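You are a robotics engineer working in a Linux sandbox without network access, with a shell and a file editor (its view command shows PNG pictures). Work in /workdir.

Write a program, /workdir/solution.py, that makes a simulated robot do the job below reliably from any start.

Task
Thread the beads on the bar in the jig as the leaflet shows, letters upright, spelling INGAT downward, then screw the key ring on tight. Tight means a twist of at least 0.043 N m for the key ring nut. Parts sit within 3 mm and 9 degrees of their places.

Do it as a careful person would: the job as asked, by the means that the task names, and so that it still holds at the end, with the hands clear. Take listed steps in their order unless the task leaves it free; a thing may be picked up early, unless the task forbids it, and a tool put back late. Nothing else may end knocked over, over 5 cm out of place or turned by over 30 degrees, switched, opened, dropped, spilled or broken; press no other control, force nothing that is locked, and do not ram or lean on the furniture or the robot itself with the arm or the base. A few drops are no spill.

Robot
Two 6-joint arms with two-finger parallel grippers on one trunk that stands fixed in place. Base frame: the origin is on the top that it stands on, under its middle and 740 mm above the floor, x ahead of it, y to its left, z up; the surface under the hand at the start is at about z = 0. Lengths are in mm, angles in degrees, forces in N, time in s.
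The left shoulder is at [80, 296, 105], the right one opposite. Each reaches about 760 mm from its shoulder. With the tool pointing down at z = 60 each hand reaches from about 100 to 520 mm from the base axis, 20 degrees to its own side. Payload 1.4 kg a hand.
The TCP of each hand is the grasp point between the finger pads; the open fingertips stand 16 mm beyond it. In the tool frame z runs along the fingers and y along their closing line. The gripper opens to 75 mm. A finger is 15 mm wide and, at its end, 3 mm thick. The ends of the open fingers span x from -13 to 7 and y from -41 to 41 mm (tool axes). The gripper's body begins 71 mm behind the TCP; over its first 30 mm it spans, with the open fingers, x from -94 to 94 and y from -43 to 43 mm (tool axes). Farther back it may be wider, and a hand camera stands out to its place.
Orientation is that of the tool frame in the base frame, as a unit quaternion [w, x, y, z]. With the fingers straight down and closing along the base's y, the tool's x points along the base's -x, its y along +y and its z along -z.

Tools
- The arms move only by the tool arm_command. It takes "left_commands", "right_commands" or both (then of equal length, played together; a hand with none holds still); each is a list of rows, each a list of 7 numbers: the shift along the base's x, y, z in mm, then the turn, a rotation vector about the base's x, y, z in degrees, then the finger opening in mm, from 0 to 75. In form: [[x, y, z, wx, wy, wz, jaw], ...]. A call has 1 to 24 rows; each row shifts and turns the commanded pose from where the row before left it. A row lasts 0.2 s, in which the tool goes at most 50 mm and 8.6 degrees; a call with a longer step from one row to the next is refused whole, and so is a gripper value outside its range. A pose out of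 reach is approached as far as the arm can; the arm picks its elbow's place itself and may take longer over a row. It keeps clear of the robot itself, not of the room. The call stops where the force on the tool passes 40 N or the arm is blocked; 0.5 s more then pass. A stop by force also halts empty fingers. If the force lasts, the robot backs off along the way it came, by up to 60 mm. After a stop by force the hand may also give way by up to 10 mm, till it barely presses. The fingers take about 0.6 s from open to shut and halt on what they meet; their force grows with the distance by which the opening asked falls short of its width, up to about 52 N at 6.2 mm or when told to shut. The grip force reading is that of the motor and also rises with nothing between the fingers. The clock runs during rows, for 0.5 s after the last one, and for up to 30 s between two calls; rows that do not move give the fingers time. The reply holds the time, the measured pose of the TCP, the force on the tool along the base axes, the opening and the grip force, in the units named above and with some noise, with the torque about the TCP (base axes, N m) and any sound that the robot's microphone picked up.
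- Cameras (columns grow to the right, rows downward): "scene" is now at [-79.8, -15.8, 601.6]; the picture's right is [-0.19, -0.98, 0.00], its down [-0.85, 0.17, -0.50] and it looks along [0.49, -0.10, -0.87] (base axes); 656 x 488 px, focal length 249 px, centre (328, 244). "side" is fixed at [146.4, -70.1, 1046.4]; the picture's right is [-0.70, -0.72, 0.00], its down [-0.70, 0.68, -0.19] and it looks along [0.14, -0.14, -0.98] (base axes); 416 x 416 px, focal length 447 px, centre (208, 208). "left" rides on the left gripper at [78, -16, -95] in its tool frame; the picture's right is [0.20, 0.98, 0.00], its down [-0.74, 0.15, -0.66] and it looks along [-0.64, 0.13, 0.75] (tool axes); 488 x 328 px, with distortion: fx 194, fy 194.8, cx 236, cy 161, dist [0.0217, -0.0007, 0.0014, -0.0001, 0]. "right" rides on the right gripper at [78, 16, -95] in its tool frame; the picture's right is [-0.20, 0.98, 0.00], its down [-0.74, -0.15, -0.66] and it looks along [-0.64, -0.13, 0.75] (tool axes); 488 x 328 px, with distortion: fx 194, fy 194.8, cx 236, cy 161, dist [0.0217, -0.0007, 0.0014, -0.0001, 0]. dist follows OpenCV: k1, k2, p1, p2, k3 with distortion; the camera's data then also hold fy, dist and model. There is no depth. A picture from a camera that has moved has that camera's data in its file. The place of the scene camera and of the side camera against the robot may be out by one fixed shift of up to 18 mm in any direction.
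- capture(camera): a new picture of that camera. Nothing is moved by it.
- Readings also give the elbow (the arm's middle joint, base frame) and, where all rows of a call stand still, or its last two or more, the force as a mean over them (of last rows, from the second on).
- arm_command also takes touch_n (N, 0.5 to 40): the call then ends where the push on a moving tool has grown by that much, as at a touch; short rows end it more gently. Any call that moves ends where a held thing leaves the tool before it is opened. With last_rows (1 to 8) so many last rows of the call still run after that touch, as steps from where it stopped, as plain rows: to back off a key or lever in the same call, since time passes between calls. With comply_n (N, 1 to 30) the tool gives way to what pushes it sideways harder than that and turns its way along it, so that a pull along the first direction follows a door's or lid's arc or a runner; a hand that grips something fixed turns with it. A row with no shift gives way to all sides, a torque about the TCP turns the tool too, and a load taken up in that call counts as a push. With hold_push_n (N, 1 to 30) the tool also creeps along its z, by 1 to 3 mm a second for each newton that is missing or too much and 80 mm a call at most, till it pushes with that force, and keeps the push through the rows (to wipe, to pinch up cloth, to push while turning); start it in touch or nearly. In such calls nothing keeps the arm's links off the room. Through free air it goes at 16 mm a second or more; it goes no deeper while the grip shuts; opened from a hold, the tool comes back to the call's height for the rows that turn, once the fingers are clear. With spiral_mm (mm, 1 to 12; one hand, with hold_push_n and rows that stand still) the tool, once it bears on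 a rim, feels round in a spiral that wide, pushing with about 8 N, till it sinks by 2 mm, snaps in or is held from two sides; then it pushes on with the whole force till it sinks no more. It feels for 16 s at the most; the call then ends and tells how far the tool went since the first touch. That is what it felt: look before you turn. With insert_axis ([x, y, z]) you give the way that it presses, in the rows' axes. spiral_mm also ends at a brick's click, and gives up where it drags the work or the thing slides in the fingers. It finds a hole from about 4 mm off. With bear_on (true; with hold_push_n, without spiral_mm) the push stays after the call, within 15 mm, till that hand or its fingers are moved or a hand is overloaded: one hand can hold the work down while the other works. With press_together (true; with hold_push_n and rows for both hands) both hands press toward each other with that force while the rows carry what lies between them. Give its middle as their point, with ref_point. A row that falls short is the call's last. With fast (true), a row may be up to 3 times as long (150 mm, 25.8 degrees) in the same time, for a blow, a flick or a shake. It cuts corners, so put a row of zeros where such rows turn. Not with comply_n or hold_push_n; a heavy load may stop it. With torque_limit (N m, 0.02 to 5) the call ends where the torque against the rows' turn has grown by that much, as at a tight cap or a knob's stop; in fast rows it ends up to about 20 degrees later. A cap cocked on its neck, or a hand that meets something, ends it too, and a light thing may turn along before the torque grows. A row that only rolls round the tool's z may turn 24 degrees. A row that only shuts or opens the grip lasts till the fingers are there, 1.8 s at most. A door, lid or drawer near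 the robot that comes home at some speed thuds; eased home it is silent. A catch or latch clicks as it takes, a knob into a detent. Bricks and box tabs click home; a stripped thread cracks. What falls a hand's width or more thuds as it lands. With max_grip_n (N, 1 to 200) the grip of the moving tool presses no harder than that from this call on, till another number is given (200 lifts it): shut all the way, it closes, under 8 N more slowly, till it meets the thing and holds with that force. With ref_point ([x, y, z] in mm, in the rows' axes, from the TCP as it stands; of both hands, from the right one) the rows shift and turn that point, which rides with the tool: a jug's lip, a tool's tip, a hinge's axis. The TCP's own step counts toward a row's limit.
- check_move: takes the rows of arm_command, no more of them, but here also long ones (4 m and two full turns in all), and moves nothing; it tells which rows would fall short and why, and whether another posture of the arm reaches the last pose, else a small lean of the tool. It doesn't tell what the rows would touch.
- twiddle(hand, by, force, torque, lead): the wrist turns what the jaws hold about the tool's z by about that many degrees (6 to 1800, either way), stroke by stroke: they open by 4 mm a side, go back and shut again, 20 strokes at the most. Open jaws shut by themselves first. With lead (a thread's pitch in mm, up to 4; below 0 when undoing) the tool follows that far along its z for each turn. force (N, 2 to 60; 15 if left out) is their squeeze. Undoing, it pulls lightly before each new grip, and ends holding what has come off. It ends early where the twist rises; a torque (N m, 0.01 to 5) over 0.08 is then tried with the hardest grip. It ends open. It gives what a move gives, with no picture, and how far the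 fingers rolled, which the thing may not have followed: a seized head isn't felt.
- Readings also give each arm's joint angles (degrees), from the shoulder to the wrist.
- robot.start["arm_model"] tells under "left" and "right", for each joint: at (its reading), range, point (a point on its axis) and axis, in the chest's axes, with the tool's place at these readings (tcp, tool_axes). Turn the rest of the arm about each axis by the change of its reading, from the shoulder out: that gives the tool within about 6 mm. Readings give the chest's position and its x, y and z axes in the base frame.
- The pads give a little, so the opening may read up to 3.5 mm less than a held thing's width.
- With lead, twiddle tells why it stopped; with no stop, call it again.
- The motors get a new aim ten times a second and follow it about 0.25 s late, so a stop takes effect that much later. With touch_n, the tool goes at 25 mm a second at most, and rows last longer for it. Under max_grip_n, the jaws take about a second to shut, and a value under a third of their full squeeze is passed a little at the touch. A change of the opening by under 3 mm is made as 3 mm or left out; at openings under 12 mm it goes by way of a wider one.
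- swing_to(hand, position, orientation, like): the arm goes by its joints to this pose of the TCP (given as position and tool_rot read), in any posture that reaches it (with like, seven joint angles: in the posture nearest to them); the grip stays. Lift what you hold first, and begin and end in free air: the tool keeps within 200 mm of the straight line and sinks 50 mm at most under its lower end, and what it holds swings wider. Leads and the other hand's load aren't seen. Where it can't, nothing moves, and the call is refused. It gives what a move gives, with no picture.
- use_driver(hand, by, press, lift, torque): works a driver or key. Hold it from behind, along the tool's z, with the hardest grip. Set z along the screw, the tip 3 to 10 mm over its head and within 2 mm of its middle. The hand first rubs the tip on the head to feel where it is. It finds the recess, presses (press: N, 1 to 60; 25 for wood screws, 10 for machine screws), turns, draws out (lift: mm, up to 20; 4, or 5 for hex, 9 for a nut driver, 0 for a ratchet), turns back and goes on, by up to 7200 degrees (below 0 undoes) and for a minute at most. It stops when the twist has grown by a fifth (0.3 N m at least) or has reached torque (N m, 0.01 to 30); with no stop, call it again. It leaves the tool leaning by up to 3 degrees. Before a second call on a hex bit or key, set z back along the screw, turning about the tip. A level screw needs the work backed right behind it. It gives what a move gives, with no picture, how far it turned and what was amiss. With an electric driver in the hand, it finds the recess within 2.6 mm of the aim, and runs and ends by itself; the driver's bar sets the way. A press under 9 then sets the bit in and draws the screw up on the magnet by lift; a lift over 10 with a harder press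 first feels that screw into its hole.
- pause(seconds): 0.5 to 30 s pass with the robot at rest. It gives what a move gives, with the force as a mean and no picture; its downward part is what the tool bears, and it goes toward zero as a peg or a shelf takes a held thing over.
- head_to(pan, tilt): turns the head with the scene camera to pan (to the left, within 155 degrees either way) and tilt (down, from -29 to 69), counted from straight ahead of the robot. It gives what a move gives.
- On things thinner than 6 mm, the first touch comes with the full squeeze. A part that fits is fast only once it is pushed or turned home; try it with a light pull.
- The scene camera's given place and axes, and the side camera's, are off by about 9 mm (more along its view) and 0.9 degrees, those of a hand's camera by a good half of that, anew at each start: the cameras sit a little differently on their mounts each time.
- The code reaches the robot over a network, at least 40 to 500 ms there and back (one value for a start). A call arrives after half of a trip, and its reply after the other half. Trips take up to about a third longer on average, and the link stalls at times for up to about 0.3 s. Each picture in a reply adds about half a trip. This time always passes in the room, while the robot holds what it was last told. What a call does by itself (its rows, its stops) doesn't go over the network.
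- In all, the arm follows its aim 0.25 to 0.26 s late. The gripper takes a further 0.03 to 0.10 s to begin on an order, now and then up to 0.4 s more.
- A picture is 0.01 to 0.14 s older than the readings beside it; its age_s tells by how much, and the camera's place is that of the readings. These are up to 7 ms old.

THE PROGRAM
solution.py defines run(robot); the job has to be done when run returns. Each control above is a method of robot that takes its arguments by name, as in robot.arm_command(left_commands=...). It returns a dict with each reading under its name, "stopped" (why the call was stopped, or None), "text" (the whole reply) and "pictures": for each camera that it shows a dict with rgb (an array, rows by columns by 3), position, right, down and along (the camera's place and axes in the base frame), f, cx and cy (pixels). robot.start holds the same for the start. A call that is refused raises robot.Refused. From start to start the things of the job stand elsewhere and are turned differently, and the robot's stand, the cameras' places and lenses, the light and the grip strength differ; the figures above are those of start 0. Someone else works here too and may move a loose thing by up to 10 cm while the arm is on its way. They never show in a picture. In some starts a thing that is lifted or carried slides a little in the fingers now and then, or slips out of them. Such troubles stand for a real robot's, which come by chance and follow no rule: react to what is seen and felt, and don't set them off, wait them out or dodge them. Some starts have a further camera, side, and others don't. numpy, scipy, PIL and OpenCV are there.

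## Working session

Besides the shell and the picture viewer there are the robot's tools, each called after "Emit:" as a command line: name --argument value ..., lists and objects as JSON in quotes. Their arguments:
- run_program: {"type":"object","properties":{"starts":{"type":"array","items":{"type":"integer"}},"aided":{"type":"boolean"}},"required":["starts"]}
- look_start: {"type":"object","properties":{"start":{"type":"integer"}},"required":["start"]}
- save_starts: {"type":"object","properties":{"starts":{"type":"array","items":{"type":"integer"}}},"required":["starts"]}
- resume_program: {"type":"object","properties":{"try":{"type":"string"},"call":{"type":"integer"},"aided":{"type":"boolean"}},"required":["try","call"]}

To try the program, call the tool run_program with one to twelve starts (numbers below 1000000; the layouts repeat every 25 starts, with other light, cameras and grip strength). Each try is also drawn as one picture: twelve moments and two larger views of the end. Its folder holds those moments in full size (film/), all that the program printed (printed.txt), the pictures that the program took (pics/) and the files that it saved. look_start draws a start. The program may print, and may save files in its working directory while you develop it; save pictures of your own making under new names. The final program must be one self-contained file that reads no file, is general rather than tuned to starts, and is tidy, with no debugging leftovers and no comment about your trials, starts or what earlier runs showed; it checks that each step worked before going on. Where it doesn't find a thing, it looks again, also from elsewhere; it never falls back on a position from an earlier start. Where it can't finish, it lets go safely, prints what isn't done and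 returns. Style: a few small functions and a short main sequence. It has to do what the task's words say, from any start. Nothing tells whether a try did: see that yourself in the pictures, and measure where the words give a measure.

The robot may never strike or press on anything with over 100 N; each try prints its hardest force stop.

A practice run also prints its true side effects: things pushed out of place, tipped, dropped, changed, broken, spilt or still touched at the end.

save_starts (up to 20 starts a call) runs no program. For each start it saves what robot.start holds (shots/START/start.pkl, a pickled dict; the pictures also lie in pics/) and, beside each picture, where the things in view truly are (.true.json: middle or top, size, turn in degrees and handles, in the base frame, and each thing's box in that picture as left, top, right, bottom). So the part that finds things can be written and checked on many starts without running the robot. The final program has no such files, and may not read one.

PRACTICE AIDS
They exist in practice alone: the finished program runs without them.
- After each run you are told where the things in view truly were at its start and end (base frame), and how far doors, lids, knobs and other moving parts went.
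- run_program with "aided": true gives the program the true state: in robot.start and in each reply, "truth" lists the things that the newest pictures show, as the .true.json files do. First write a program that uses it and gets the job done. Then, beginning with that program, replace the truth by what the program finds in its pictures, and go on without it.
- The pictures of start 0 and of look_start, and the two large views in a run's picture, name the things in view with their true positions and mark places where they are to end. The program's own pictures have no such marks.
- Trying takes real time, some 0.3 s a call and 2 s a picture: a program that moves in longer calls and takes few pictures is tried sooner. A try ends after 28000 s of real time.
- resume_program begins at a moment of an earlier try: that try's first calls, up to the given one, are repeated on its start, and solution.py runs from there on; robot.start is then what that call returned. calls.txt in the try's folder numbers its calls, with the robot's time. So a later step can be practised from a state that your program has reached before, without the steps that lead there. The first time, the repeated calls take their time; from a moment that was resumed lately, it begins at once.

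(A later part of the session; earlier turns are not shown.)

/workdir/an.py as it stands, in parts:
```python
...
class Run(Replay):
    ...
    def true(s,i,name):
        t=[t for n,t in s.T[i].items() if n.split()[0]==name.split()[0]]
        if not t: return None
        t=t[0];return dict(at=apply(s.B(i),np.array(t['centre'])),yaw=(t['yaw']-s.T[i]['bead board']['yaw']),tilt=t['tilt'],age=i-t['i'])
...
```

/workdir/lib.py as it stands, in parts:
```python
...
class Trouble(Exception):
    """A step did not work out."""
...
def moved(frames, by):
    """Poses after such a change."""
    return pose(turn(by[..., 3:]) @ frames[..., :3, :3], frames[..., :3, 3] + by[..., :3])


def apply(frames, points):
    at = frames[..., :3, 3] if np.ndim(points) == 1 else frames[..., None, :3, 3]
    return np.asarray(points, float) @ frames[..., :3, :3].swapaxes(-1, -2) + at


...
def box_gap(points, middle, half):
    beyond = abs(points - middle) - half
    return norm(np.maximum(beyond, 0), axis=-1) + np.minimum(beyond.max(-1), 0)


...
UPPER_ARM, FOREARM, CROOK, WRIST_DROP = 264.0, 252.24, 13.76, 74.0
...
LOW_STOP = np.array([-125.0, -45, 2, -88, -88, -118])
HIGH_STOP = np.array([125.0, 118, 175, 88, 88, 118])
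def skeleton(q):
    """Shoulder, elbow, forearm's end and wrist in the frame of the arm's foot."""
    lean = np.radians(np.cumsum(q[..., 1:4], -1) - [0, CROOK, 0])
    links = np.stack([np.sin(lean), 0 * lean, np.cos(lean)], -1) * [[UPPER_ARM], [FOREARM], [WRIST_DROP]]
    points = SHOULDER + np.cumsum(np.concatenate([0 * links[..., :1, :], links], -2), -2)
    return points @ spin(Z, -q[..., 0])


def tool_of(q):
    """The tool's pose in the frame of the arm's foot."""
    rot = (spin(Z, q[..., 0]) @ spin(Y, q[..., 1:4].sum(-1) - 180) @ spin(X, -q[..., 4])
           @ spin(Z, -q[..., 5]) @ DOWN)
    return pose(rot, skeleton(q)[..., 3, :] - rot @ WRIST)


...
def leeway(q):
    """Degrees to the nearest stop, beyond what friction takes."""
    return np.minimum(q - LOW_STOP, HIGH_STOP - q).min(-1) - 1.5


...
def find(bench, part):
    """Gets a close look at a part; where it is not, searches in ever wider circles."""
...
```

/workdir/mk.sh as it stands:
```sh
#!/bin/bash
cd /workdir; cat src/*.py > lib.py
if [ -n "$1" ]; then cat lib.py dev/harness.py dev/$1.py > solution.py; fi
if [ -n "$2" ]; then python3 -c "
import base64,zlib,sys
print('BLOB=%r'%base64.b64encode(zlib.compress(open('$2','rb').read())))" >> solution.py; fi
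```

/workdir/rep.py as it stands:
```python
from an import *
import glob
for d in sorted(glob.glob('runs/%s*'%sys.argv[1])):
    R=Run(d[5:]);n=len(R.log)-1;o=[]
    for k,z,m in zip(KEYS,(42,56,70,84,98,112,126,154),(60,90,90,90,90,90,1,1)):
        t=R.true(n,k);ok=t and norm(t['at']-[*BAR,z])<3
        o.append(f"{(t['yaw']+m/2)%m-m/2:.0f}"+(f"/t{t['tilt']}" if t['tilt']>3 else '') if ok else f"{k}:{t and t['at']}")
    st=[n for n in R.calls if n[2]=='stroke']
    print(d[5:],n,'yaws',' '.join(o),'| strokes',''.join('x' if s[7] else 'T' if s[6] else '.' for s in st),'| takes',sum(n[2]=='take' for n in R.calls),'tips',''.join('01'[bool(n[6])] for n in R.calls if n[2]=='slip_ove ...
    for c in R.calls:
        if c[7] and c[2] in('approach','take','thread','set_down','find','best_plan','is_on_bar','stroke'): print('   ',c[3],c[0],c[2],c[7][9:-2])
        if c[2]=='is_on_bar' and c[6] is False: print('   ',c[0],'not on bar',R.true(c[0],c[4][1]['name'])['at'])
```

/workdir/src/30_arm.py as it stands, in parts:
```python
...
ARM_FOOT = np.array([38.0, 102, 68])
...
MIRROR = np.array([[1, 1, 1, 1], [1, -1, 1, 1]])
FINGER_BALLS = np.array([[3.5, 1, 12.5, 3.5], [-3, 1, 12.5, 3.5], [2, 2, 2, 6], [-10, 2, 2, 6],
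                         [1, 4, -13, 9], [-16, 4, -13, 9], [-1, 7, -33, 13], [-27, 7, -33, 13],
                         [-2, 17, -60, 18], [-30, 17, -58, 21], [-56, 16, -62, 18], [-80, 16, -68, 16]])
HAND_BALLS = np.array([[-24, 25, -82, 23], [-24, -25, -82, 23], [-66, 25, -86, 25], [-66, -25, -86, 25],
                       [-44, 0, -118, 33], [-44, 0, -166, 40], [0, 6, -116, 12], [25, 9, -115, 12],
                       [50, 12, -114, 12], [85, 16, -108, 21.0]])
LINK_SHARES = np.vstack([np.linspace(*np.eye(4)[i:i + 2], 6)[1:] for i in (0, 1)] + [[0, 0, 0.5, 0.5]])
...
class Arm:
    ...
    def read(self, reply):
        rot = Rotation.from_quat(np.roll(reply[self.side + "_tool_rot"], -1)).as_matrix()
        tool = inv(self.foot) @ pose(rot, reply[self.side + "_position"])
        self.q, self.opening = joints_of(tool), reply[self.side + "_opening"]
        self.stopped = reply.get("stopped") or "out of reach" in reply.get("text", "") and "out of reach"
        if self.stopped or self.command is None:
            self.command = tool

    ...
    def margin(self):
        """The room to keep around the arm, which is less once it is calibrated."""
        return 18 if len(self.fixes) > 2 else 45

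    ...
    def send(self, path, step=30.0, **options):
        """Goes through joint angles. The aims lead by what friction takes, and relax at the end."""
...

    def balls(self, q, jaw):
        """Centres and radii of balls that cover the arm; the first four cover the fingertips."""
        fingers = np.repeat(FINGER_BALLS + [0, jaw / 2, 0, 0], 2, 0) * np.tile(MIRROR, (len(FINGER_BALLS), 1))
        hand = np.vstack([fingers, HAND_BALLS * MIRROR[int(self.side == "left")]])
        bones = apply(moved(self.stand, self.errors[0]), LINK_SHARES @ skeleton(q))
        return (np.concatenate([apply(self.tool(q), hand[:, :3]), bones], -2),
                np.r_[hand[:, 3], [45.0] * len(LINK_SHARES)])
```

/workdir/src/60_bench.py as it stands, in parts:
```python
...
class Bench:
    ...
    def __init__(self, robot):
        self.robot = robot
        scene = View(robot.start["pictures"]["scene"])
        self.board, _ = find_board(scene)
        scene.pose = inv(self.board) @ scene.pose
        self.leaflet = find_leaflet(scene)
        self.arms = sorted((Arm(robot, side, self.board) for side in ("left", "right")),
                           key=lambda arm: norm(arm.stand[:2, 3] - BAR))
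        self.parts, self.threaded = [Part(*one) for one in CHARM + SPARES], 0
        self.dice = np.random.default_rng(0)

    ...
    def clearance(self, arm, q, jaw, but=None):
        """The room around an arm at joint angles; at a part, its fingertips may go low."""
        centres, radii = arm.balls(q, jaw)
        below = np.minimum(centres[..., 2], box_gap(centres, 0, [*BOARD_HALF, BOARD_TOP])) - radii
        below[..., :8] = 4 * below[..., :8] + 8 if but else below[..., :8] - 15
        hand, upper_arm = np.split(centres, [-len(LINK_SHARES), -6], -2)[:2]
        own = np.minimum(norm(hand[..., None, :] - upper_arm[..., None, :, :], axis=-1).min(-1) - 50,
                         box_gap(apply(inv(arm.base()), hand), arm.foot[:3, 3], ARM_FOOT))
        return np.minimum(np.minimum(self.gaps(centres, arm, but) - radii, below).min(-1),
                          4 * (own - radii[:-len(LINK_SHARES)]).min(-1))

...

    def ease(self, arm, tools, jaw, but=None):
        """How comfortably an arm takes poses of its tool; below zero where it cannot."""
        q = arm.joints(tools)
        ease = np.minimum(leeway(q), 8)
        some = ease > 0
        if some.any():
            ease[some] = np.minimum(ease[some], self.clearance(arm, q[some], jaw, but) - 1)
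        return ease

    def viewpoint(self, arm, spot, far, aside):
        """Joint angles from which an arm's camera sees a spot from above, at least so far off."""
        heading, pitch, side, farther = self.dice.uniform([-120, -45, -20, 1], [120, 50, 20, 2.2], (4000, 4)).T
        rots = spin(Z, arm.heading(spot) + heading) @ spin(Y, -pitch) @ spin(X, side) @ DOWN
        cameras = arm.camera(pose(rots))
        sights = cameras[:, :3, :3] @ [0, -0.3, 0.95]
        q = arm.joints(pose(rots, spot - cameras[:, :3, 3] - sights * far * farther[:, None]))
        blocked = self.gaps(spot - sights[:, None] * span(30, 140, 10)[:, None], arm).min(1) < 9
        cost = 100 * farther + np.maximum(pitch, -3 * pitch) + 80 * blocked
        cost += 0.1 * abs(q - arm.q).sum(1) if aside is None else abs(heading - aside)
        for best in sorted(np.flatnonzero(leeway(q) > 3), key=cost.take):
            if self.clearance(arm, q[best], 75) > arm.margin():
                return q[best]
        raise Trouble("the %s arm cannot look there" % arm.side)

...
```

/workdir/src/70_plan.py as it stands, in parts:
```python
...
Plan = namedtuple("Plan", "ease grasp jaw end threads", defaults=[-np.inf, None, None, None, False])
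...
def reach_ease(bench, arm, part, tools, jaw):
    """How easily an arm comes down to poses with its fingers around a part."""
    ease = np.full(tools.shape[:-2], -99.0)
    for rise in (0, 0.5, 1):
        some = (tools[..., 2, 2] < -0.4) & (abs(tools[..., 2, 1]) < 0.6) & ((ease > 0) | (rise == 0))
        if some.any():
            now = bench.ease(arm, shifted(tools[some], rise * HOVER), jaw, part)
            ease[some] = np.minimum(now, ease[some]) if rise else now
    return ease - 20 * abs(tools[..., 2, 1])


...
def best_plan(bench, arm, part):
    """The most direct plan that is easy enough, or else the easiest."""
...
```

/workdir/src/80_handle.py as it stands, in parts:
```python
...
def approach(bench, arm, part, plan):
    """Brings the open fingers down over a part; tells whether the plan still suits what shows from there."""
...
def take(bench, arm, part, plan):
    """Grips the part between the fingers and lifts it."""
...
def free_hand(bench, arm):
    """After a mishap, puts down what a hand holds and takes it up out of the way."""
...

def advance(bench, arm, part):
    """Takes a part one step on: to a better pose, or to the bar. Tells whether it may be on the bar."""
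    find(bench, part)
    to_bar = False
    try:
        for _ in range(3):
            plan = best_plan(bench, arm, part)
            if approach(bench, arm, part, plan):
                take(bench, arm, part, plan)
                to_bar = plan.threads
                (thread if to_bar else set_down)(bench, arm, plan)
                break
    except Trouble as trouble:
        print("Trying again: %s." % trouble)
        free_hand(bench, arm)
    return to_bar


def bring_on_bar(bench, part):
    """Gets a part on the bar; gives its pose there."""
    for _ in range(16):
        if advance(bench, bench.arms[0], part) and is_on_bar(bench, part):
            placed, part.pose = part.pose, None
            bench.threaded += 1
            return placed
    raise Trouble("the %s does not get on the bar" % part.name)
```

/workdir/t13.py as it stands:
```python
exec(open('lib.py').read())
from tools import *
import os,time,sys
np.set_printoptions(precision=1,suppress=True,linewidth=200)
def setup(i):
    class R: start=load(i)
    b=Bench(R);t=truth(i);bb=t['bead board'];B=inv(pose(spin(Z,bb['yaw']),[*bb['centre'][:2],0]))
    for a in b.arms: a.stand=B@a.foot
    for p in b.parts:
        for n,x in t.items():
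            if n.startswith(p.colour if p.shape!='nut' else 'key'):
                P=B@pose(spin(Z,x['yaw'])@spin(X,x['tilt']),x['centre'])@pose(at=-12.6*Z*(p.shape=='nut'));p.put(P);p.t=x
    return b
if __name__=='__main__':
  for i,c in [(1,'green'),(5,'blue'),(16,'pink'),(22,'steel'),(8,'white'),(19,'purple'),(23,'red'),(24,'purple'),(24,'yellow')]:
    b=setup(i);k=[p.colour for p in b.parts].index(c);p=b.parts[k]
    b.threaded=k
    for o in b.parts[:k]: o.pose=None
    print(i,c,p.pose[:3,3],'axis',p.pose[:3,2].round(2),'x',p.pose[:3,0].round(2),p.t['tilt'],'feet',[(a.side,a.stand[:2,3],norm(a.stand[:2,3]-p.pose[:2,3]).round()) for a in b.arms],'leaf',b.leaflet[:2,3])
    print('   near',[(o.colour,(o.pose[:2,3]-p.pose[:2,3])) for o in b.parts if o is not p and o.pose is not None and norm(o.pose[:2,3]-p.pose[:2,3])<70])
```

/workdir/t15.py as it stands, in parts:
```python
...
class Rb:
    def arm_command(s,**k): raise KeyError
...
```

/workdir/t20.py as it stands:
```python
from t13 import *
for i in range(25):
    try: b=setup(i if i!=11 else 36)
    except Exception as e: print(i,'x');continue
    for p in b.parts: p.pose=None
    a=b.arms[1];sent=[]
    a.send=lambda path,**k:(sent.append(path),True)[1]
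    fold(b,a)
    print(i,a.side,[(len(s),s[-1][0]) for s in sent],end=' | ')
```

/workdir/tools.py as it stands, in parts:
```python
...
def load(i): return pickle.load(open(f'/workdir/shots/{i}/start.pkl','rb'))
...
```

```bash
cd /workdir && export OMP_NUM_THREADS=1 OPENBLAS_NUM_THREADS=1 && cp -r src src_old5 && python3 - <<'E'
def sub(f,a,b):
    s=open(f).read();assert s.count(a)==1,(f,a);open(f,'w').write(s.replace(a,b))
def between(f,a,b,new):
    s=open(f).read();i=s.index(a);j=s.index(b,i) if b else len(s);open(f,'w').write(s[:i]+new+s[j:])
between('src/30_arm.py','    def balls(self, q, jaw):',None,'''    def hand(self, jaw):
        """Centres and radii of balls that cover the hand; the first eight cover the fingers' ends."""
        fingers = ((FINGER_BALLS + [0, jaw / 2, 0, 0])[:, None] * MIRROR).reshape(-1, 4)
        balls = np.vstack([fingers, HAND_BALLS * MIRROR[int(self.side == "left")]])
        return balls[:, :3], balls[:, 3]

    def balls(self, q, jaw):
        """The same for the whole arm at joint angles."""
        centres, radii = self.hand(jaw)
        bones = apply(moved(self.stand, self.errors[0]), LINK_SHARES @ skeleton(q))
        return np.concatenate([apply(self.tool(q), centres), bones], -2), np.r_[radii, [45] * len(LINK_SHARES)]

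    def own_gap(self, q, jaw):
        """The room between the hand and the arm's own foot and upper arm."""
        centres, radii = self.hand(jaw)
        shoulder, elbow = np.moveaxis(skeleton(q)[..., :2, None, :], -3, 0)
        centres, way = apply(tool_of(q), centres), (elbow - shoulder) / UPPER_ARM
        along = np.clip(((centres - shoulder) * way).sum(-1, keepdims=True), 0, UPPER_ARM)
        gaps = np.minimum(norm(centres - shoulder - along * way, axis=-1) - 48, box_gap(centres, 0, ARM_FOOT))
        return (gaps - radii).min(-1)


''')
between('src/60_bench.py','        hand, upper_arm = np.split','    def ease(','''        return np.minimum(np.minimum(self.gaps(centres, arm, but) - radii, below).min(-1), 4 * arm.own_gap(q, jaw))

    def routes(self, start, goal, vias):
        """Random ways between joint angles, by so many others that lie mostly higher; the shortest first."""
        shares = np.sort(self.dice.random((80, vias, 1)), 1).round(1)
        detours = [0, -30, 0, -10, 0, 0] + self.dice.normal(size=(80, vias, 6)) * [10, 15, 15, 15, 10, 15]
        between = start + shares * (goal - start) + self.dice.random((80, 1, 1)) * detours
        between = np.clip(between, LOW_STOP + 4, HIGH_STOP - 4)
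        routes = np.concatenate([np.tile(start, (80, 1, 1)), between, np.tile(goal, (80, 1, 1))], 1)
        return routes[abs(np.diff(routes, axis=1)).sum((1, 2)).argsort()[:80 if vias else 1]]

    def travel(self, arm, goal):
        """Moves an arm to joint angles. Toward the ends of the way, it may have as little room as there."""
        if leeway(goal) < -3:
            raise Trouble("out of the %s arm's reach" % arm.side)
        jaw, ends = max(arm.jaw, arm.opening), np.array([arm.q, goal])
        ends_room = self.clearance(arm, ends, jaw) - 2

        def is_free(route, count):
            q = np.linspace(route[:-1], route[1:], count).reshape(-1, 6)
            far = cdist(tool_of(q)[:, :3, 3], tool_of(ends)[:, :3, 3])
            return all(self.clearance(arm, q, jaw) >= np.minimum(arm.margin(), (ends_room + 0.15 * far).min(1)))

        for vias in (0, 1, 1, 2, 2, 2, 2):
            for route in self.routes(*ends, vias):
                if is_free(route, 12) and is_free(route, 150):
                    if arm.send(np.repeat(route[1:], 2, 0)[:-1]):
                        return
                    raise Trouble("the %s arm was stopped: %s" % (arm.side, arm.stopped))
        raise Trouble("no free way for the %s arm" % arm.side)

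''')
sub('src/60_bench.py','''            if self.clearance(arm, q[best], 75) > arm.margin():''','''            if all(self.clearance(arm, q[best], jaw) > arm.margin() for jaw in (0, arm.jaw)):''')
sub('src/60_bench.py','''        self.dice = np.random.default_rng(0)''','''        self.dice, self.failed_grasps = np.random.default_rng(0), []''')
sub('src/70_plan.py','''    return ease - 20 * abs(tools[..., 2, 1])''','''    for failed in bench.failed_grasps:
        ease -= 4 * (norm((tools - failed) * [40, 40, 40, 1], axis=(-2, -1)) < 25)
    return ease - 20 * abs(tools[..., 2, 1])''')
between('src/80_handle.py','def advance(','def bring_on_bar(','''def pick_up(bench, arm, part):
    """Gets a part into the fingers; gives the plan by which it is held."""
    for _ in range(3):
        plan = best_plan(bench, arm, part)
        tool = part.pose @ plan.grasp
        try:
            if approach(bench, arm, part, plan):
                take(bench, arm, part, plan)
                return plan
        except Trouble:
            bench.failed_grasps.append(tool)
            raise
    raise Trouble("the %s does not lie still" % part.name)


def advance(bench, arm, part):
    """Takes a part one step on: to a better pose, or to the bar. Tells whether it may be on the bar."""
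    find(bench, part)
    plan = Plan()
    try:
        plan = pick_up(bench, arm, part)
        (thread if plan.threads else set_down)(bench, arm, plan)
    except Trouble as trouble:
        print("Trying again: %s." % trouble)
        free_hand(bench, arm)
    return plan.threads


''')
E
./mk.sh full; cat t12.py; python3 t20.py
```

```text
from t13 import *
for i in sorted(map(int,os.listdir('shots'))):
    if i in(25,26) or (sys.argv[1:] and str(i) not in sys.argv[1:]): continue
    b=setup(i);b.arms[1].q=np.r_[50*np.sign(b.arms[1].foot[1,3]),FOLDED]
    out=[];t0=time.time();near=[]
    for k,p in enumerate(b.parts[:8]):
        b.threaded=k
        if p.pose is None: continue
        near.append([norm(a.stand[:2,3]-p.pose[:2,3]) for a in b.arms])
        seq=''
        for step in range(5):
            try: P=best_plan(b,b.arms[0],p)
            except Trouble: seq+='FAIL%s'%np.round(near[-1]);break
            if P.threads: seq+=f'T{P.ease:.0f}';break
            seq+=f"M{'p' if abs(P.jaw-p.width-SPARE)>1e-6 else ''}{P.ease:.0f} ";p.put(p.resting(P.end)[0])
        if not(seq[0]=='T' and float(seq[1:])>=2): out.append(f'{p.colour}:{seq}')
        p.pose=None
    near=np.array(near);print(i,near.min(0).round(),near[:,0].max().round(),' | '.join(out),round(time.time()-t0,1))
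0 left [(1, np.float64(-20.0))] | 1 right [(3, np.float64(-50.0))] | 2 left [(1, np.float64(0.0))] | 3 right [(3, np.float64(-50.0))] | 4 right [(3, np.float64(-50.0))] | 5 left [(3, np.float64(50.0))] | 6 left [(1, np.float64(-20.0))] | 7 left [(1, np.float64(0.0))] | 8 left [(1, np.float64(0.0))] | 9 left [(1, np.float64(0.0))] | 10 left [(1, np.float64(0.0))] | 11 left [(1, np.float64(0.0))] | 12 right [(1, np.float64(-50.0))] | 13 left [(1, np.float64(0.0))] | 14 left [(1, np.float64(0.0))] | 15 left [(1, np.float64(0.0))] | 16 right [(3, np.float64(-50.0))] | 17 left [(1, np.float64(-20.0))] | 18 x
19 left [(3, np.float64(50.0))] | 20 left [(3, np.float64(0.0))] | 21 left [(1, np.float64(0.0))] | 22 left [(1, np.float64(0.0))] | 23 left [(3, np.float64(50.0))] | 24 left [(1, np.float64(-20.0))] | 
```

```bash
cd /workdir && export OMP_NUM_THREADS=1 OPENBLAS_NUM_THREADS=1 && sed -i 's/b=setup(i);b.arms\[1\].q=np.r_\[50\*np.sign(b.arms\[1\].foot\[1,3\]),FOLDED\]/b=setup(i);a1=b.arms[1];a1.send=lambda path,**k:(setattr(a1,"q",path[-1]),True)[1];fold(b,a1)/' t12.py && time python3 t12.py
```

```text
0 [144. 370.] 456.0 green:M7 T8 | white:M8 T8 | steel:M8 M8 T5 1.4
1 [216. 258.] 510.0 green:Mp7 T8 | white:M5 T8 | steel:M8 T5 1.2
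2 [229. 303.] 477.0 purple:M7 M8 T8 | steel:M8 M8 T5 1.1
3 [257. 170.] 496.0 steel:Mp8 M8 T5 0.8
4 [241. 336.] 458.0 steel:M8 T5 0.4
5 [247. 359.] 630.0 blue:Mp8 M7 T8 | steel:M8 M8 T5 1.1
6 [126. 294.] 479.0 purple:Mp8 T8 | green:M5 T8 | pink:Mp7 T8 | steel:M8 T5 1.9
7 [303. 308.] 541.0 steel:M8 T5 0.4
8 [244. 344.] 439.0 blue:M8 T8 0.4
9 [204. 394.] 483.0 steel:M8 T5 0.4
10 [229. 315.] 379.0 steel:M8 T5 0.4
12 [177. 349.] 540.0 red:M8 T8 | purple:M2 T8 | steel:M8 M8 T5 1.2
13 [218. 338.] 497.0 steel:M8 M8 T5 0.7
14 [167. 456.] 453.0 green:M8 M8 T8 | steel:M8 M8 T5 1.1
15 [282. 290.] 517.0 steel:M3 M4 T5 0.6
16 [291. 212.] 505.0 pink:Mp5 T8 | steel:Mp8 M8 T5 1.2
17 [167. 423.] 373.0 steel:Mp8 M8 T5 1.1
19 [219. 330.] 456.0 steel:M8 M8 T5 0.6
20 [254. 289.] 524.0 pink:M4 M8 T8 | steel:M8 T5 0.8
21 [225. 394.] 532.0 steel:M8 T5 0.4
22 [179. 286.] 444.0 steel:Mp8 M8 T5 0.9
23 [230. 280.] 509.0 red:M3 T8 | purple:M8 M8 T8 | yellow:M7 M8 T8 | steel:M8 M7 T5 2.2
24 [162. 522.] 395.0 steel:M8 T5 0.5
36 [309. 296.] 522.0 steel:M8 T5 0.4
real	0m48.923s
user	0m49.807s
sys	0m0.881s
```

```bash
cd /workdir && export OMP_NUM_THREADS=1 && python3 an.py 032_start100 435 770 approach,take,find,inspect | head -40
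```

```text
449-457F inspect white bead True [154.2 -11.3  15. ] e[443.5  65.7   7. ] tilt 0/96 dyaw -5 
432-457F find white bead None [154.2 -11.3  15. ] e[443.5  65.7   7. ] tilt 0/96 dyaw -5 
457-461F approach white bead True [153.5 -11.   15. ] e[442.8  65.9   7. ] tilt 0/96 dyaw -5 
461-473 take  Trouble('the fingers do not get around the white bead')
475-486F inspect white bead True [156.  -12.   16.5] e[445.3  65.    8.5] tilt 80/97 dyaw 29 
475-486F find white bead None [156.  -12.   16.5] e[445.3  65.    8.5] tilt 80/97 dyaw 29 
486-489F approach white bead None [156.  -12.   16.5] e[445.3  65.    8.5] tilt 80/97 dyaw 29 Trouble('the white bead has moved')
491-498F inspect white bead True [152.6 -12.   15. ] e[441.9  65.    7. ] tilt 0/97 dyaw -31 
491-498F find white bead None [152.6 -12.   15. ] e[441.9  65.    7. ] tilt 0/97 dyaw -31 
498-503 approach white bead False [148.8 -10.9  16.5] e[438.1  66.    8.5] tilt 80/97 dyaw 12 
503-506 approach white bead False [154.4  -9.9  15. ] e[443.6  67.1   7. ] tilt 0/97 dyaw -31 
506-511 approach white bead False [149.3 -12.   16.5] e[438.6  65.    8.5] tilt 80/98 dyaw -15 
511-517F inspect white bead True [153.2 -11.5  15. ] e[442.5  65.4   7. ] tilt 0/98 dyaw -32 
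511-517F find white bead None [153.2 -11.5  15. ] e[442.5  65.4   7. ] tilt 0/98 dyaw -32 
517-522 approach white bead False [148.9 -10.7  16.5] e[438.2  66.2   8.5] tilt 80/98 dyaw 11 
522-525 approach white bead False [154.3  -9.7  15. ] e[443.6  67.2   7. ] tilt 0/98 dyaw -32 
525-530 approach white bead False [149.2 -12.   16.5] e[438.4  64.9   8.5] tilt 80/98 dyaw -18 
530-540F inspect white bead True [155.9 -12.2  15. ] e[445.1  64.8   7. ] tilt 0/99 dyaw -44 
530-540F find white bead None [155.9 -12.2  15. ] e[445.1  64.8   7. ] tilt 0/99 dyaw -44 
540-546 approach white bead False [149.3  -9.4  16.5] e[438.6  67.5   8.5] tilt 80/99 dyaw -2 
546-549F approach white bead None [149.3  -9.4  16.5] e[438.6  67.5   8.5] tilt 80/99 dyaw -2 Trouble('the white bead has moved')
551-563F inspect white bead True [155.6 -11.3  15. ] e[444.9  65.6   7. ] tilt 0/100 dyaw 39 
551-563F find white bead None [155.6 -11.3  15. ] e[444.9  65.6   7. ] tilt 0/100 dyaw 39 
563-569 approach white bead False [149.5  -8.8  16.5] e[438.7  68.1   8.5] tilt 80/100 dyaw -9 
569-572F approach white bead None [149.5  -8.8  16.5] e[438.7  68.1   8.5] tilt 80/100 dyaw -9 Trouble('the white bead has moved')
574-585F inspect white bead True [155.1 -12.2  15. ] e[444.3  64.7   7. ] tilt 0/100 dyaw 36 
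574-585F find white bead None [155.1 -12.2  15. ] e[444.3  64.7   7. ] tilt 0/100 dyaw 36 
585-588 approach white bead False [149.8  -8.7  16.5] e[439.1  68.2   8.5] tilt 80/100 dyaw -45 
588-591F approach white bead None [149.8  -8.7  16.5] e[439.1  68.2   8.5] tilt 80/100 dyaw -45 Trouble('the white bead has moved')
593-600F inspect white bead True [152.9 -11.5  15. ] e[442.1  65.5   7. ] tilt 0/100 dyaw 45 
593-600F find white bead None [152.9 -11.5  15. ] e[442.1  65.5   7. ] tilt 0/100 dyaw 45 
600-604F approach white bead True [150.5  -9.5  15. ] e[439.8  67.5   7. ] tilt 0/100 dyaw 45 
604-616 take  Trouble('the fingers do not get around the white bead')
618-624F inspect white bead True [154.4 -11.3  15. ] e[443.7  65.7   7. ] tilt 0/100 dyaw 25 
618-624F find white bead None [154.4 -11.3  15. ] e[443.7  65.7   7. ] tilt 0/100 dyaw 25 
624-627 approach white bead False [149.9  -7.8  16.5] e[439.1  69.1   8.5] tilt 80/100 dyaw 27 
627-630F approach white bead None [149.9  -7.8  16.5] e[439.1  69.1   8.5] tilt 80/100 dyaw 27 Trouble('the white bead has moved')
632-639F inspect white bead True [152.2 -11.8  15. ] e[441.5  65.1   7. ] tilt 0/100 dyaw 15 
632-639F find white bead None [152.2 -11.8  15. ] e[441.5  65.1   7. ] tilt 0/100 dyaw 15 
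639-644 approach white bead False [150.1  -7.   16.5] e[439.4  69.9   8.5] tilt 80/100 dyaw -37 
```

Emit:
run_program --starts '[100,105,103,107]' --aided true

```text
start 100: the program ran to its end; ended at 1255 s after 449 calls; force stops 0; side effects: none; picture: runs/033_start100/film.png
truly, at the start (base frame, mm): red flower bead middle [401.0, -309.0, 15.0], turned -172.0 degrees; purple letter bead middle [253.0, -38.0, 15.0], turned 131.0 degrees; blue letter bead middle [463.0, -197.0, 15.0], turned 58.0 degrees; green letter bead middle [202.0, -274.0, 7.0], turned 47.0 degrees; yellow letter bead middle [513.0, -246.0, 15.0], turned 58.0 degrees; pink letter bead middle [358.0, -171.0, 15.0], turned 133.0 degrees; white round bead middle [72.0, -70.0, 8.0], turned -133.0 degrees; key ring nut middle [459.0, -478.0, 15.0], turned 126.0 degrees; charm bar middle [318.0, -240.0, 76.0], turned -45.0 degrees; teal letter bead middle [477.0, -308.0, 15.0], turned -55.0 degrees; bead board middle [332.0, -226.0, 15.0], turned -45.0 degrees; orange letter bead middle [301.0, -124.0, 15.0], turned -48.0 degrees; bead charm leaflet middle [556.0, -69.0, 133.0], turned -42.0 degrees
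truly, at the end (base frame, mm): red flower bead middle [318.0, -241.0, 42.0], turned -159.0 degrees; purple letter bead middle [318.0, -241.0, 56.0], turned 133.0 degrees; blue letter bead middle [319.0, -241.0, 70.0], turned 44.0 degrees; green letter bead middle [318.0, -240.0, 84.0], turned 133.0 degrees; yellow letter bead middle [319.0, -241.0, 98.0], turned 44.0 degrees; pink letter bead middle [318.0, -241.0, 112.0], turned 132.0 degrees; white round bead middle [318.0, -241.0, 126.0], turned 37.0 degrees; key ring nut middle [318.0, -241.0, 154.0], turned 13.0 degrees; bead board middle [332.0, -226.0, 15.0], turned -45.0 degrees; orange letter bead middle [300.0, -124.0, 15.0], turned -48.0 degrees; teal letter bead middle [477.0, -308.0, 15.0], turned -55.0 degrees; bead charm leaflet middle [556.0, -69.0, 133.0], turned -42.0 degrees
The beads are on the bar and the key ring is tight.
calls 450 cpu 186

start 105: the program ran to its end; ended at 1660 s after 667 calls; force stops 0; side effects: none; picture: runs/033_start105/film.png
truly, at the start (base frame, mm): red flower bead middle [491.0, -293.0, 15.0], turned 129.0 degrees; purple letter bead middle [474.0, -112.0, 15.0], turned -35.0 degrees; blue letter bead middle [690.0, -291.0, 9.0], turned -135.0 degrees; green letter bead middle [408.0, -101.0, 15.0], turned 29.0 degrees; yellow letter bead middle [337.0, -10.0, 15.0], turned 98.0 degrees; pink letter bead middle [194.0, -93.0, 15.0], turned -166.0 degrees; white round bead middle [220.0, -21.0, 15.0], turned 141.0 degrees; key ring nut middle [397.0, -278.0, 15.0], turned -170.0 degrees; charm bar middle [389.0, -170.0, 76.0], turned -45.0 degrees; bead board middle [403.0, -156.0, 15.0], turned -45.0 degrees; teal letter bead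 middle [548.0, -237.0, 15.0], turned -55.0 degrees; orange letter bead middle [371.0, -53.0, 15.0], turned -48.0 degrees; bead charm leaflet middle [605.0, 1.0, 133.0], turned -51.0 degrees
truly, at the end (base frame, mm): red flower bead middle [389.0, -169.0, 42.0], turned -119.0 degrees; purple letter bead middle [388.0, -169.0, 56.0], turned 165.0 degrees; blue letter bead middle [388.0, -169.0, 70.0], turned -105.0 degrees; green letter bead middle [388.0, -170.0, 84.0], turned 165.0 degrees; yellow letter bead middle [388.0, -170.0, 98.0], turned -104.0 degrees; pink letter bead middle [388.0, -169.0, 112.0], turned -14.0 degrees; white round bead middle [388.0, -170.0, 126.0], turned -97.0 degrees; key ring nut middle [388.0, -170.0, 154.0], turned 13.0 degrees; charm bar middle [388.0, -170.0, 76.0], turned -47.0 degrees; bead board middle [403.0, -156.0, 15.0], turned -45.0 degrees; orange letter bead middle [371.0, -53.0, 15.0], turned -48.0 degrees; teal letter bead middle [547.0, -237.0, 15.0], turned -55.0 degrees; bead charm leaflet middle [605.0, 1.0, 133.0], turned -51.0 degrees
Trying again: the right arm was stopped: stopped in row 8 (right hand): the held thing left the tool; the commanded pose is now the measured one.
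Not done: tighten the key ring (the key ring does not get tight).
calls 668 cpu 200

start 103: the program ran to its end; ended at 1732 s after 636 calls; force stops 0; side effects: none; picture: runs/033_start103/film.png
truly, at the start (base frame, mm): red flower bead middle [331.0, -55.0, 15.0], turned 2.0 degrees; purple letter bead middle [209.0, 90.0, 15.0], turned -29.0 degrees; blue letter bead middle [375.0, 43.0, 15.0], turned -55.0 degrees; green letter bead middle [353.0, 227.0, 15.0], turned -124.0 degrees; yellow letter bead middle [182.0, -181.0, 15.0], turned 32.0 degrees; pink letter bead middle [491.0, 196.0, 15.0], turned -150.0 degrees; white round bead middle [409.0, 312.0, 15.0], turned 97.0 degrees; key ring nut middle [68.0, -73.0, 15.0], turned -148.0 degrees; orange letter bead middle [407.0, 88.0, 15.0], turned -138.0 degrees; charm bar middle [290.0, 71.0, 76.0], turned -135.0 degrees; teal letter bead middle [223.0, -88.0, 15.0], turned -145.0 degrees; bead board middle [304.0, 57.0, 15.0], turned -135.0 degrees; bead charm leaflet middle [516.0, -124.0, 133.0], turned -131.0 degrees
truly, at the end (base frame, mm): red flower bead middle [290.0, 71.0, 42.0], turned 51.0 degrees; purple letter bead middle [290.0, 70.0, 56.0], turned 118.0 degrees; blue letter bead middle [290.0, 70.0, 70.0], turned 28.0 degrees; green letter bead middle [290.0, 70.0, 84.0], turned -62.0 degrees; yellow letter bead middle [290.0, 70.0, 98.0], turned 120.0 degrees; pink letter bead middle [290.0, 70.0, 112.0], turned -57.0 degrees; white round bead middle [290.0, 70.0, 126.0], turned 174.0 degrees; key ring nut middle [290.0, 71.0, 154.0], turned -47.0 degrees; charm bar middle [290.0, 71.0, 76.0], turned -135.0 degrees; bead board middle [304.0,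 57.0, 15.0], turned -135.0 degrees; orange letter bead middle [406.0, 89.0, 15.0], turned -138.0 degrees; teal letter bead middle [222.0, -88.0, 15.0], turned -145.0 degrees; bead charm leaflet middle [516.0, -124.0, 133.0], turned -131.0 degrees
Trying again: the fingers do not get around the key ring.
Trying again: the fingers do not get around the key ring.
Trying again: the fingers do not get around the key ring.
Not done: tighten the key ring (the key ring does not get tight).
calls 637 cpu 222

start 107: the program ran to its end; ended at 1111 s after 479 calls; force stops 0; side effects: none; picture: runs/033_start107/film.png
truly, at the start (base frame, mm): red flower bead middle [582.0, -252.0, 15.0], turned -18.0 degrees; purple letter bead middle [482.0, -233.0, 15.0], turned -116.0 degrees; blue letter bead middle [442.0, -421.0, 15.0], turned 74.0 degrees; green letter bead middle [215.0, 34.0, 15.0], turned 130.0 degrees; yellow letter bead middle [546.0, -226.0, 15.0], turned 53.0 degrees; pink letter bead middle [358.0, -117.0, 15.0], turned 123.0 degrees; white round bead middle [297.0, -112.0, 15.0], turned 173.0 degrees; key ring nut middle [586.0, -347.0, 15.0], turned -85.0 degrees; charm bar middle [354.0, -205.0, 76.0], turned -45.0 degrees; bead board middle [368.0, -191.0, 15.0], turned -45.0 degrees; teal letter bead middle [513.0, -272.0, 15.0], turned -55.0 degrees; orange letter bead middle [336.0, -88.0, 15.0], turned -48.0 degrees; bead charm leaflet middle [545.0, 19.0, 133.0], turned -45.0 degrees
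truly, at the end (base frame, mm): red flower bead middle [353.0, -205.0, 42.0], turned -42.0 degrees; purple letter bead middle [354.0, -205.0, 56.0], turned -137.0 degrees; blue letter bead middle [353.0, -205.0, 70.0], turned 42.0 degrees; green letter bead middle [353.0, -206.0, 84.0], turned 129.0 degrees; yellow letter bead middle [353.0, -205.0, 98.0], turned 45.0 degrees; pink letter bead middle [353.0, -206.0, 112.0], turned -136.0 degrees; white round bead middle [353.0, -205.0, 126.0], turned -100.0 degrees; key ring nut middle [354.0, -205.0, 154.0], turned -167.0 degrees; charm bar middle [354.0, -205.0, 76.0], turned -47.0 degrees; bead board middle [368.0, -191.0, 15.0], turned -45.0 degrees; orange letter bead middle [336.0, -88.0, 15.0], turned -48.0 degrees; teal letter bead middle [513.0, -272.0, 15.0], turned -55.0 degrees; bead charm leaflet middle [545.0, 19.0, 133.0], turned -45.0 degrees
Trying again: the fingers do not close well on the white bead.
Trying again: the fingers do not close well on the white bead.
The beads are on the bar and the key ring is tight.
calls 480 cpu 150
```

```bash
cd /workdir && export OMP_NUM_THREADS=1 && python3 rep.py 033; cat > s1.py <<'E'
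from an import *
R=Run(sys.argv[1]);lo=int(sys.argv[2]) if sys.argv[2:] else 0;hi=int(sys.argv[3]) if sys.argv[3:] else 99
for n in [n for n in R.calls if n[2]=='stroke'][lo:hi]:
    i,_,f,i0,before,after,r,exc,cpu=n;s=after[1]['side'];L=R.log
    t0,t1,t2=(R.true(j,'key') for j in (i0,i-1,i));bar=R.true(i,'charm');y=R.true(i,'yellow')
    g=[j for j in range(i0+1,i+1) if L[j][0]=='arm_command' and 'max_grip_n' in L[j][1]][-1]
    print(i0,i,'start %.0f h %.1f'%(before[2],before[3]),r,'grip',L[g][2][s+'_opening'],'->',L[i][2][s+'_opening'],'nut yaw',[round(R.true(j,'key')['yaw']) for j in (i0,g-1,g,i)],'z',t2['at'][2],'yel',round(y['yaw']),'q6',L[i][2][s+'_joint angles'][-1],'T',L[i][2][s+'_torque'][2],(L[i][2]['stopped'] or '')[:70])
E
python3 s1.py 033_start105 8 22; python3 s1.py 033_start103 8 20
```

```text
033_start100 449 yaws 6 -2 -1 -2 -1 -3 0/t180 0 | strokes ............TT | takes 12 tips 11111111
033_start103 636 yaws 6 -17 -17 -17 -15 -12 0 0 | strokes ............T................. | takes 13 tips 11111111
    237 249 take the fingers do not get around the key ring
    264 276 take the fingers do not get around the key ring
    291 303 take the fingers do not get around the key ring
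033_start105 667 yaws -14 30 30 30 31 31 0 0 | strokes ............T................T | takes 13 tips 111111101
    188 189 thread the right arm was stopped: stopped in row 8 (right hand): the held thing left the tool; the commanded pose is now the measured one
    195 not on bar [ 22.6 147.1   7. ]
033_start107 479 yaws 3 -2 -3 -6 0 -1 0 0 | strokes ............T.T..TT | takes 11 tips 11111111
    209 212 take the fingers do not close well on the white bead
    222 225 take the fingers do not close well on the white bead
468 476 start 90 h 142.4 False grip 13.0 -> 13.0 nut yaw [175, 175, 175, -5] z 155.0 yel 176 q6 84.7 T 0.02 
476 483 start 90 h 142.0 False grip 13.0 -> 13.0 nut yaw [-5, -4, -4, 176] z 154.0 yel 175 q6 84.8 T 0.01 
483 490 start 90 h 141.7 False grip 12.9 -> 12.9 nut yaw [176, 176, 177, -3] z 154.0 yel 175 q6 84.7 T 0.02 
490 498 start 90 h 141.3 False grip 12.9 -> 12.9 nut yaw [-3, -3, -3, 179] z 154.0 yel 175 q6 84.8 T 0.02 
498 506 start 90 h 141.0 True grip 12.9 -> 13.9 nut yaw [179, 179, 179, 53] z 154.0 yel 171 q6 48.7 T 0.18 stopped in row 3 (right hand): the torque grew by the amount asked; th
506 517 start -38 h 141.0 False grip 13.2 -> 16.5 nut yaw [53, 58, 58, 58] z 154.0 yel 176 q6 82.8 T 0.08 
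517 528 start 90 h 141.0 False grip 22.1 -> 14.0 nut yaw [58, 60, 60, 60] z 154.0 yel -120 q6 -36.7 T 0.01 stopped in row 11 (right hand): the held thing left the tool; the comm
528 536 start 38 h 141.0 False grip 13.9 -> 15.8 nut yaw [60, 60, 67, 59] z 154.0 yel -116 q6 85.0 T 0.02 
536 544 start 90 h 141.0 False grip 22.1 -> 0.0 nut yaw [59, 60, 60, 60] z 154.0 yel -96 q6 70.5 T -0.05 stopped in row 6 (right hand): the held thing left the tool; the comma
544 557 start 90 h 141.0 False grip 22.1 -> 0.0 nut yaw [60, 60, 60, 60] z 154.0 yel -96 q6 70.4 T -0.02 stopped in row 6 (right hand): the held thing left the tool; the comma
557 564 start 90 h 141.0 False grip 21.8 -> 0.6 nut yaw [60, 60, 60, 59] z 154.0 yel -86 q6 6.8 T -0.02 stopped in row 20 (right hand): the held thing left the tool; the comm
564 575 start -8 h 141.0 False grip 13.4 -> 16.8 nut yaw [59, 60, 60, 57] z 154.0 yel -89 q6 83.6 T 0.09 
575 586 start 90 h 141.0 False grip 21.8 -> 14.1 nut yaw [57, 60, 60, 61] z 154.0 yel -77 q6 -37.6 T 0.03 stopped in row 12 (right hand): the held thing left the tool; the comm
586 598 start 40 h 141.0 False grip 13.9 -> 16.4 nut yaw [61, 61, 69, 58] z 154.0 yel -75 q6 84.6 T 0.09 
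463 471 start 90 h 142.4 False grip 13.4 -> 13.4 nut yaw [175, 175, 175, -6] z 155.0 yel 177 q6 -86.5 T 0.01 
471 479 start 90 h 142.0 False grip 13.4 -> 13.4 nut yaw [-6, -6, -6, 174] z 154.0 yel 177 q6 -86.4 T 0.02 
479 487 start 90 h 141.7 False grip 13.4 -> 13.4 nut yaw [174, 174, 174, -9] z 154.0 yel 177 q6 -86.3 T 0.05 
487 495 start 90 h 141.3 False grip 13.4 -> 13.4 nut yaw [-9, -9, -9, 173] z 154.0 yel 177 q6 -86.6 T 0.0 
495 503 start 90 h 141.0 True grip 13.4 -> 15.4 nut yaw [173, 173, 173, 82] z 154.0 yel 174 q6 -53.6 T 0.16 stopped in row 4 (left hand): the torque grew by the amount asked; the
503 510 start -42 h 141.0 False grip 13.4 -> 11.4 nut yaw [82, 87, 86, 88] z 154.0 yel 180 q6 -85.3 T -0.02 stopped in row 14 (left hand): the held thing left the tool; the comma
510 517 start 90 h 141.0 False grip 22.2 -> 14.1 nut yaw [88, 88, 88, 90] z 154.0 yel 195 q6 41.1 T -0.02 stopped in row 11 (left hand): the held thing left the tool; the comma
517 524 start 45 h 141.0 False grip 13.6 -> 11.0 nut yaw [90, 89, 97, 88] z 154.0 yel 202 q6 -86.7 T 0.0 
524 531 start 90 h 141.0 False grip 22.2 -> 14.1 nut yaw [88, 88, 88, 90] z 154.0 yel 203 q6 41.1 T 0.0 stopped in row 10 (left hand): the held thing left the tool; the comma
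531 539 start 45 h 141.0 False grip 13.4 -> 11.4 nut yaw [90, 89, 97, 88] z 154.0 yel 208 q6 -86.2 T 0.0 
539 549 start 90 h 141.0 False grip 22.1 -> 14.1 nut yaw [88, 88, 88, 90] z 154.0 yel 228 q6 40.9 T 0.04 stopped in row 11 (left hand): the held thing left the tool; the comma
549 556 start 45 h 141.0 False grip 13.4 -> 11.4 nut yaw [90, 89, 96, 87] z 154.0 yel 231 q6 -86.3 T 0.0 
```

```bash
cd /workdir && export OMP_NUM_THREADS=1 && python3 - <<'E'
from an import *
R=Run('033_start105')
for i in range(498,507):
    n,k,r=R.log[i];print(i,n,len(k.get('right_commands',[])),{a:b for a,b in k.items() if 'commands' not in a},r.get('right_joint angles'),r.get('right_torque'),r.get('right_ft_force'),r.get('right_opening'))
rows=R.log[505][1]['right_commands']+R.log[506][1]['right_commands']
print(len(rows),np.array(rows)[[0,1,2,10,20,-5,-4,-1]])
open('dev/tq.py','w').write('ROWS=%r\n'%rows+'''
def main(robot):
    def show(r,tag):
        t=robot.truth;print(tag,r['right_joint angles'][-1],'nut',t['key ring nut']['yaw'],'bar',t.get('charm bar',{}).get('yaw'),'white',t['white round bead']['yaw'],'T',r['right_torque'][2],'F',r['right_ft_force'],r['right_opening'],r['right_gripper_force'],(r['stopped'] or '')[:40])
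    show(robot.arm_command(right_commands=[[0]*7]*2,max_grip_n=FORCE),'grip')
    k=0
    while k<29:
        n=12 if k==0 else 2 if k<16 else 1
        robot.arm_command(right_commands=ROWS[k:k+n]);k+=n
        show(robot.pause(seconds=0.5),k)
    show(robot.arm_command(right_commands=[[0]*6+[38]]*2),'open')
FORCE=15
''')
E
./mk.sh tq; tail -3 runs/033_start105/calls.txt; sed -n 500,508p runs/033_start105/calls.txt | cut -c1-150
```

```text
498 arm_command 11 {'torque_limit': 0.15} [17.3, 18.9, 0.0, 75.2, 85.5, 95.8, 84.8] [0.04, 0.01, 0.02] [0.8, -0.1, 0.4] 12.9
499 arm_command 2 {'max_grip_n': 15.0} [17.3, 18.9, 0.0, 75.3, 85.5, 95.7, 84.8] [0.02, -0.01, 0.0] [0.4, 0.9, 0.1] 37.9
500 arm_command 24 {} [24.2, 22.2, 0.0, 70.4, 82.8, 85.2, -43.1] [-0.04, -0.02, -0.03] [2.7, 1.0, 0.9] 37.9
501 arm_command 11 {} [25.7, 19.0, 0.0, 74.8, 85.5, 83.3, -86.7] [0.0, -0.02, -0.04] [0.1, -0.7, -0.2] 37.9
502 capture 0 {'camera': 'right'} None None None None
503 arm_command 5 {} [25.8, 19.0, 0.0, 74.9, 85.4, 83.8, -85.8] [0.0, 0.02, -0.02] [1.1, 0.6, 1.3] 37.9
504 arm_command 2 {'max_grip_n': 15.0} [25.8, 19.0, 0.0, 74.9, 85.4, 83.8, -85.8] [0.01, 0.03, -0.01] [1.2, 0.0, 0.6] 12.9
505 arm_command 24 {'torque_limit': 0.15} [18.8, 22.3, 0.0, 70.4, 82.8, 94.0, 39.6] [0.02, -0.03, 0.09] [2.6, 2.0, 1.1] 13.3
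506 arm_command 11 {'torque_limit': 0.15} [18.5, 21.7, 0.0, 71.3, 83.1, 94.9, 48.7] [-0.07, 0.05, 0.18] [-1.0, -0.6, 0.0] 13.9
35 [[ 3.1 -0.8  5.5  1.6 -1.7  0.5  0. ]
 [ 4.1 -0.6 -3.1 -0.8  0.2 -4.2  0. ]
 [ 4.1 -0.5 -3.2 -0.8  0.1 -4.2  0. ]
 [ 0.  -0.  -0.1  0.1  0.  -6.4  0. ]
 [-0.1  0.  -0.1  0.  -0.1 -6.4  0. ]
 [-0.1  0.  -0.2 -0.  -0.1 -6.4  0. ]
 [ 0.   0.   0.  -0.   0.  -0.   0. ]
 [ 4.7  8.1 -5.2  0.9  0.1  1.5  0. ]]
665 1656.3 s arm_command
666 1657.5 s arm_command
667 1660.0 s arm_command
500 1275.8 s arm_command
501 1278.8 s arm_command
502 1279.0 s capture
503 1280.8 s arm_command
504 1283.6 s arm_command
505 1289.1 s arm_command
506 1290.5 s arm_command
507 1291.9 s arm_command
508 1294.4 s arm_command
```

Emit:
resume_program --try "033_start105" --call 503 --aided true

```text
start 105: the program ran to its end; ended at 1324 s after 34 calls; force stops 0; side effects: none; picture: runs/034_start105/film.png
truly, at the start (base frame, mm): red flower bead middle [491.0, -293.0, 15.0], turned 129.0 degrees; purple letter bead middle [474.0, -112.0, 15.0], turned -35.0 degrees; blue letter bead middle [690.0, -291.0, 9.0], turned -135.0 degrees; green letter bead middle [408.0, -101.0, 15.0], turned 29.0 degrees; yellow letter bead middle [337.0, -10.0, 15.0], turned 98.0 degrees; pink letter bead middle [194.0, -93.0, 15.0], turned -166.0 degrees; white round bead middle [220.0, -21.0, 15.0], turned 141.0 degrees; key ring nut middle [397.0, -278.0, 15.0], turned -170.0 degrees; charm bar middle [389.0, -170.0, 76.0], turned -45.0 degrees; bead board middle [403.0, -156.0, 15.0], turned -45.0 degrees; teal letter bead middle [548.0, -237.0, 15.0], turned -55.0 degrees; orange letter bead middle [371.0, -53.0, 15.0], turned -48.0 degrees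; bead charm leaflet middle [605.0, 1.0, 133.0], turned -51.0 degrees
truly, at the end (base frame, mm): red flower bead middle [388.0, -170.0, 42.0], turned 122.0 degrees; purple letter bead middle [389.0, -169.0, 56.0], turned 42.0 degrees; blue letter bead middle [389.0, -170.0, 70.0], turned 133.0 degrees; green letter bead middle [388.0, -170.0, 84.0], turned 43.0 degrees; yellow letter bead middle [388.0, -170.0, 98.0], turned 132.0 degrees; pink letter bead middle [388.0, -170.0, 112.0], turned -138.0 degrees; white round bead middle [388.0, -170.0, 126.0], turned 138.0 degrees; key ring nut middle [389.0, -170.0, 154.0], turned 14.0 degrees; charm bar middle [389.0, -170.0, 76.0], turned -46.0 degrees; bead board middle [403.0, -156.0, 15.0], turned -45.0 degrees; orange letter bead middle [371.0, -53.0, 15.0], turned -48.0 degrees; teal letter bead middle [548.0, -237.0, 15.0], turned -55.0 degrees; bead charm leaflet middle [605.0, 1.0, 133.0], turned -51.0 degrees
grip -85.8 nut 134.0 bar -47.0 white 136.0 T 0.0 F [1.7, 0.3, 0.5] 12.9 10.8 
12 -24.2 nut 70.0 bar -48.0 white 136.0 T 0.04 F [-3.0, -1.1, -0.2] 12.9 10.5 
14 -12.7 nut 57.0 bar -47.0 white 136.0 T 0.03 F [-2.8, -0.6, 0.0] 12.9 10.6 
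16 -0.4 nut 44.0 bar -47.0 white 136.0 T 0.07 F [-3.3, -1.0, 1.2] 12.9 10.4 
17 2.6 nut 41.0 bar -47.0 white 136.0 T 0.04 F [0.6, 0.2, 1.0] 12.9 10.5 
18 5.6 nut 38.0 bar -48.0 white 136.0 T 0.07 F [2.2, 0.0, 1.4] 12.9 10.9 
19 11.2 nut 32.0 bar -48.0 white 135.0 T 0.04 F [2.4, 1.7, 1.1] 12.9 11.2 
20 17.2 nut 25.0 bar -49.0 white 135.0 T 0.12 F [1.7, 1.7, 0.5] 12.9 10.3 
21 22.9 nut 22.0 bar -49.0 white 134.0 T 0.08 F [3.0, 0.7, 1.0] 13.2 11.2 
22 28.8 nut 21.0 bar -49.0 white 134.0 T 0.02 F [1.9, 2.3, 2.4] 13.2 12.1 
23 34.9 nut 16.0 bar -49.0 white 134.0 T 0.12 F [1.5, 0.9, 1.4] 13.3 13.4 
24 40.8 nut 10.0 bar -50.0 white 134.0 T 0.13 F [3.5, 0.8, 1.5] 13.3 12.5 
25 46.1 nut 7.0 bar -52.0 white 131.0 T 0.31 F [1.0, 2.0, 0.5] 13.6 14.1 
26 51.8 nut 6.0 bar -54.0 white 130.0 T 0.38 F [4.4, 1.1, 1.7] 14.3 18.3 
27 57.9 nut 5.0 bar -54.0 white 129.0 T 0.36 F [2.9, 1.3, 1.3] 15.4 18.2 
28 64.4 nut 7.0 bar -52.0 white 131.0 T 0.32 F [3.8, 1.6, 1.3] 16.2 18.1 
29 71.3 nut 8.0 bar -51.0 white 132.0 T 0.26 F [2.5, -0.2, 0.8] 16.7 17.8 
open 72.3 nut 14.0 bar -46.0 white 138.0 T 0.03 F [2.1, 1.1, 0.8] 37.7 0.0
```

```bash
cd /workdir && python3 - <<'E'
import pickle
log,notes=pickle.load(open('runs/034_start105/log.pkl','rb'))
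print({l for n,k,r in log for l in r['text'].split('\n') if 'sound' in l or 'heard' in l or 'micro' in l})
E
sed -i 's/^FORCE=15/FORCE=35/' dev/tq.py && ./mk.sh tq
```

```text
set()
```

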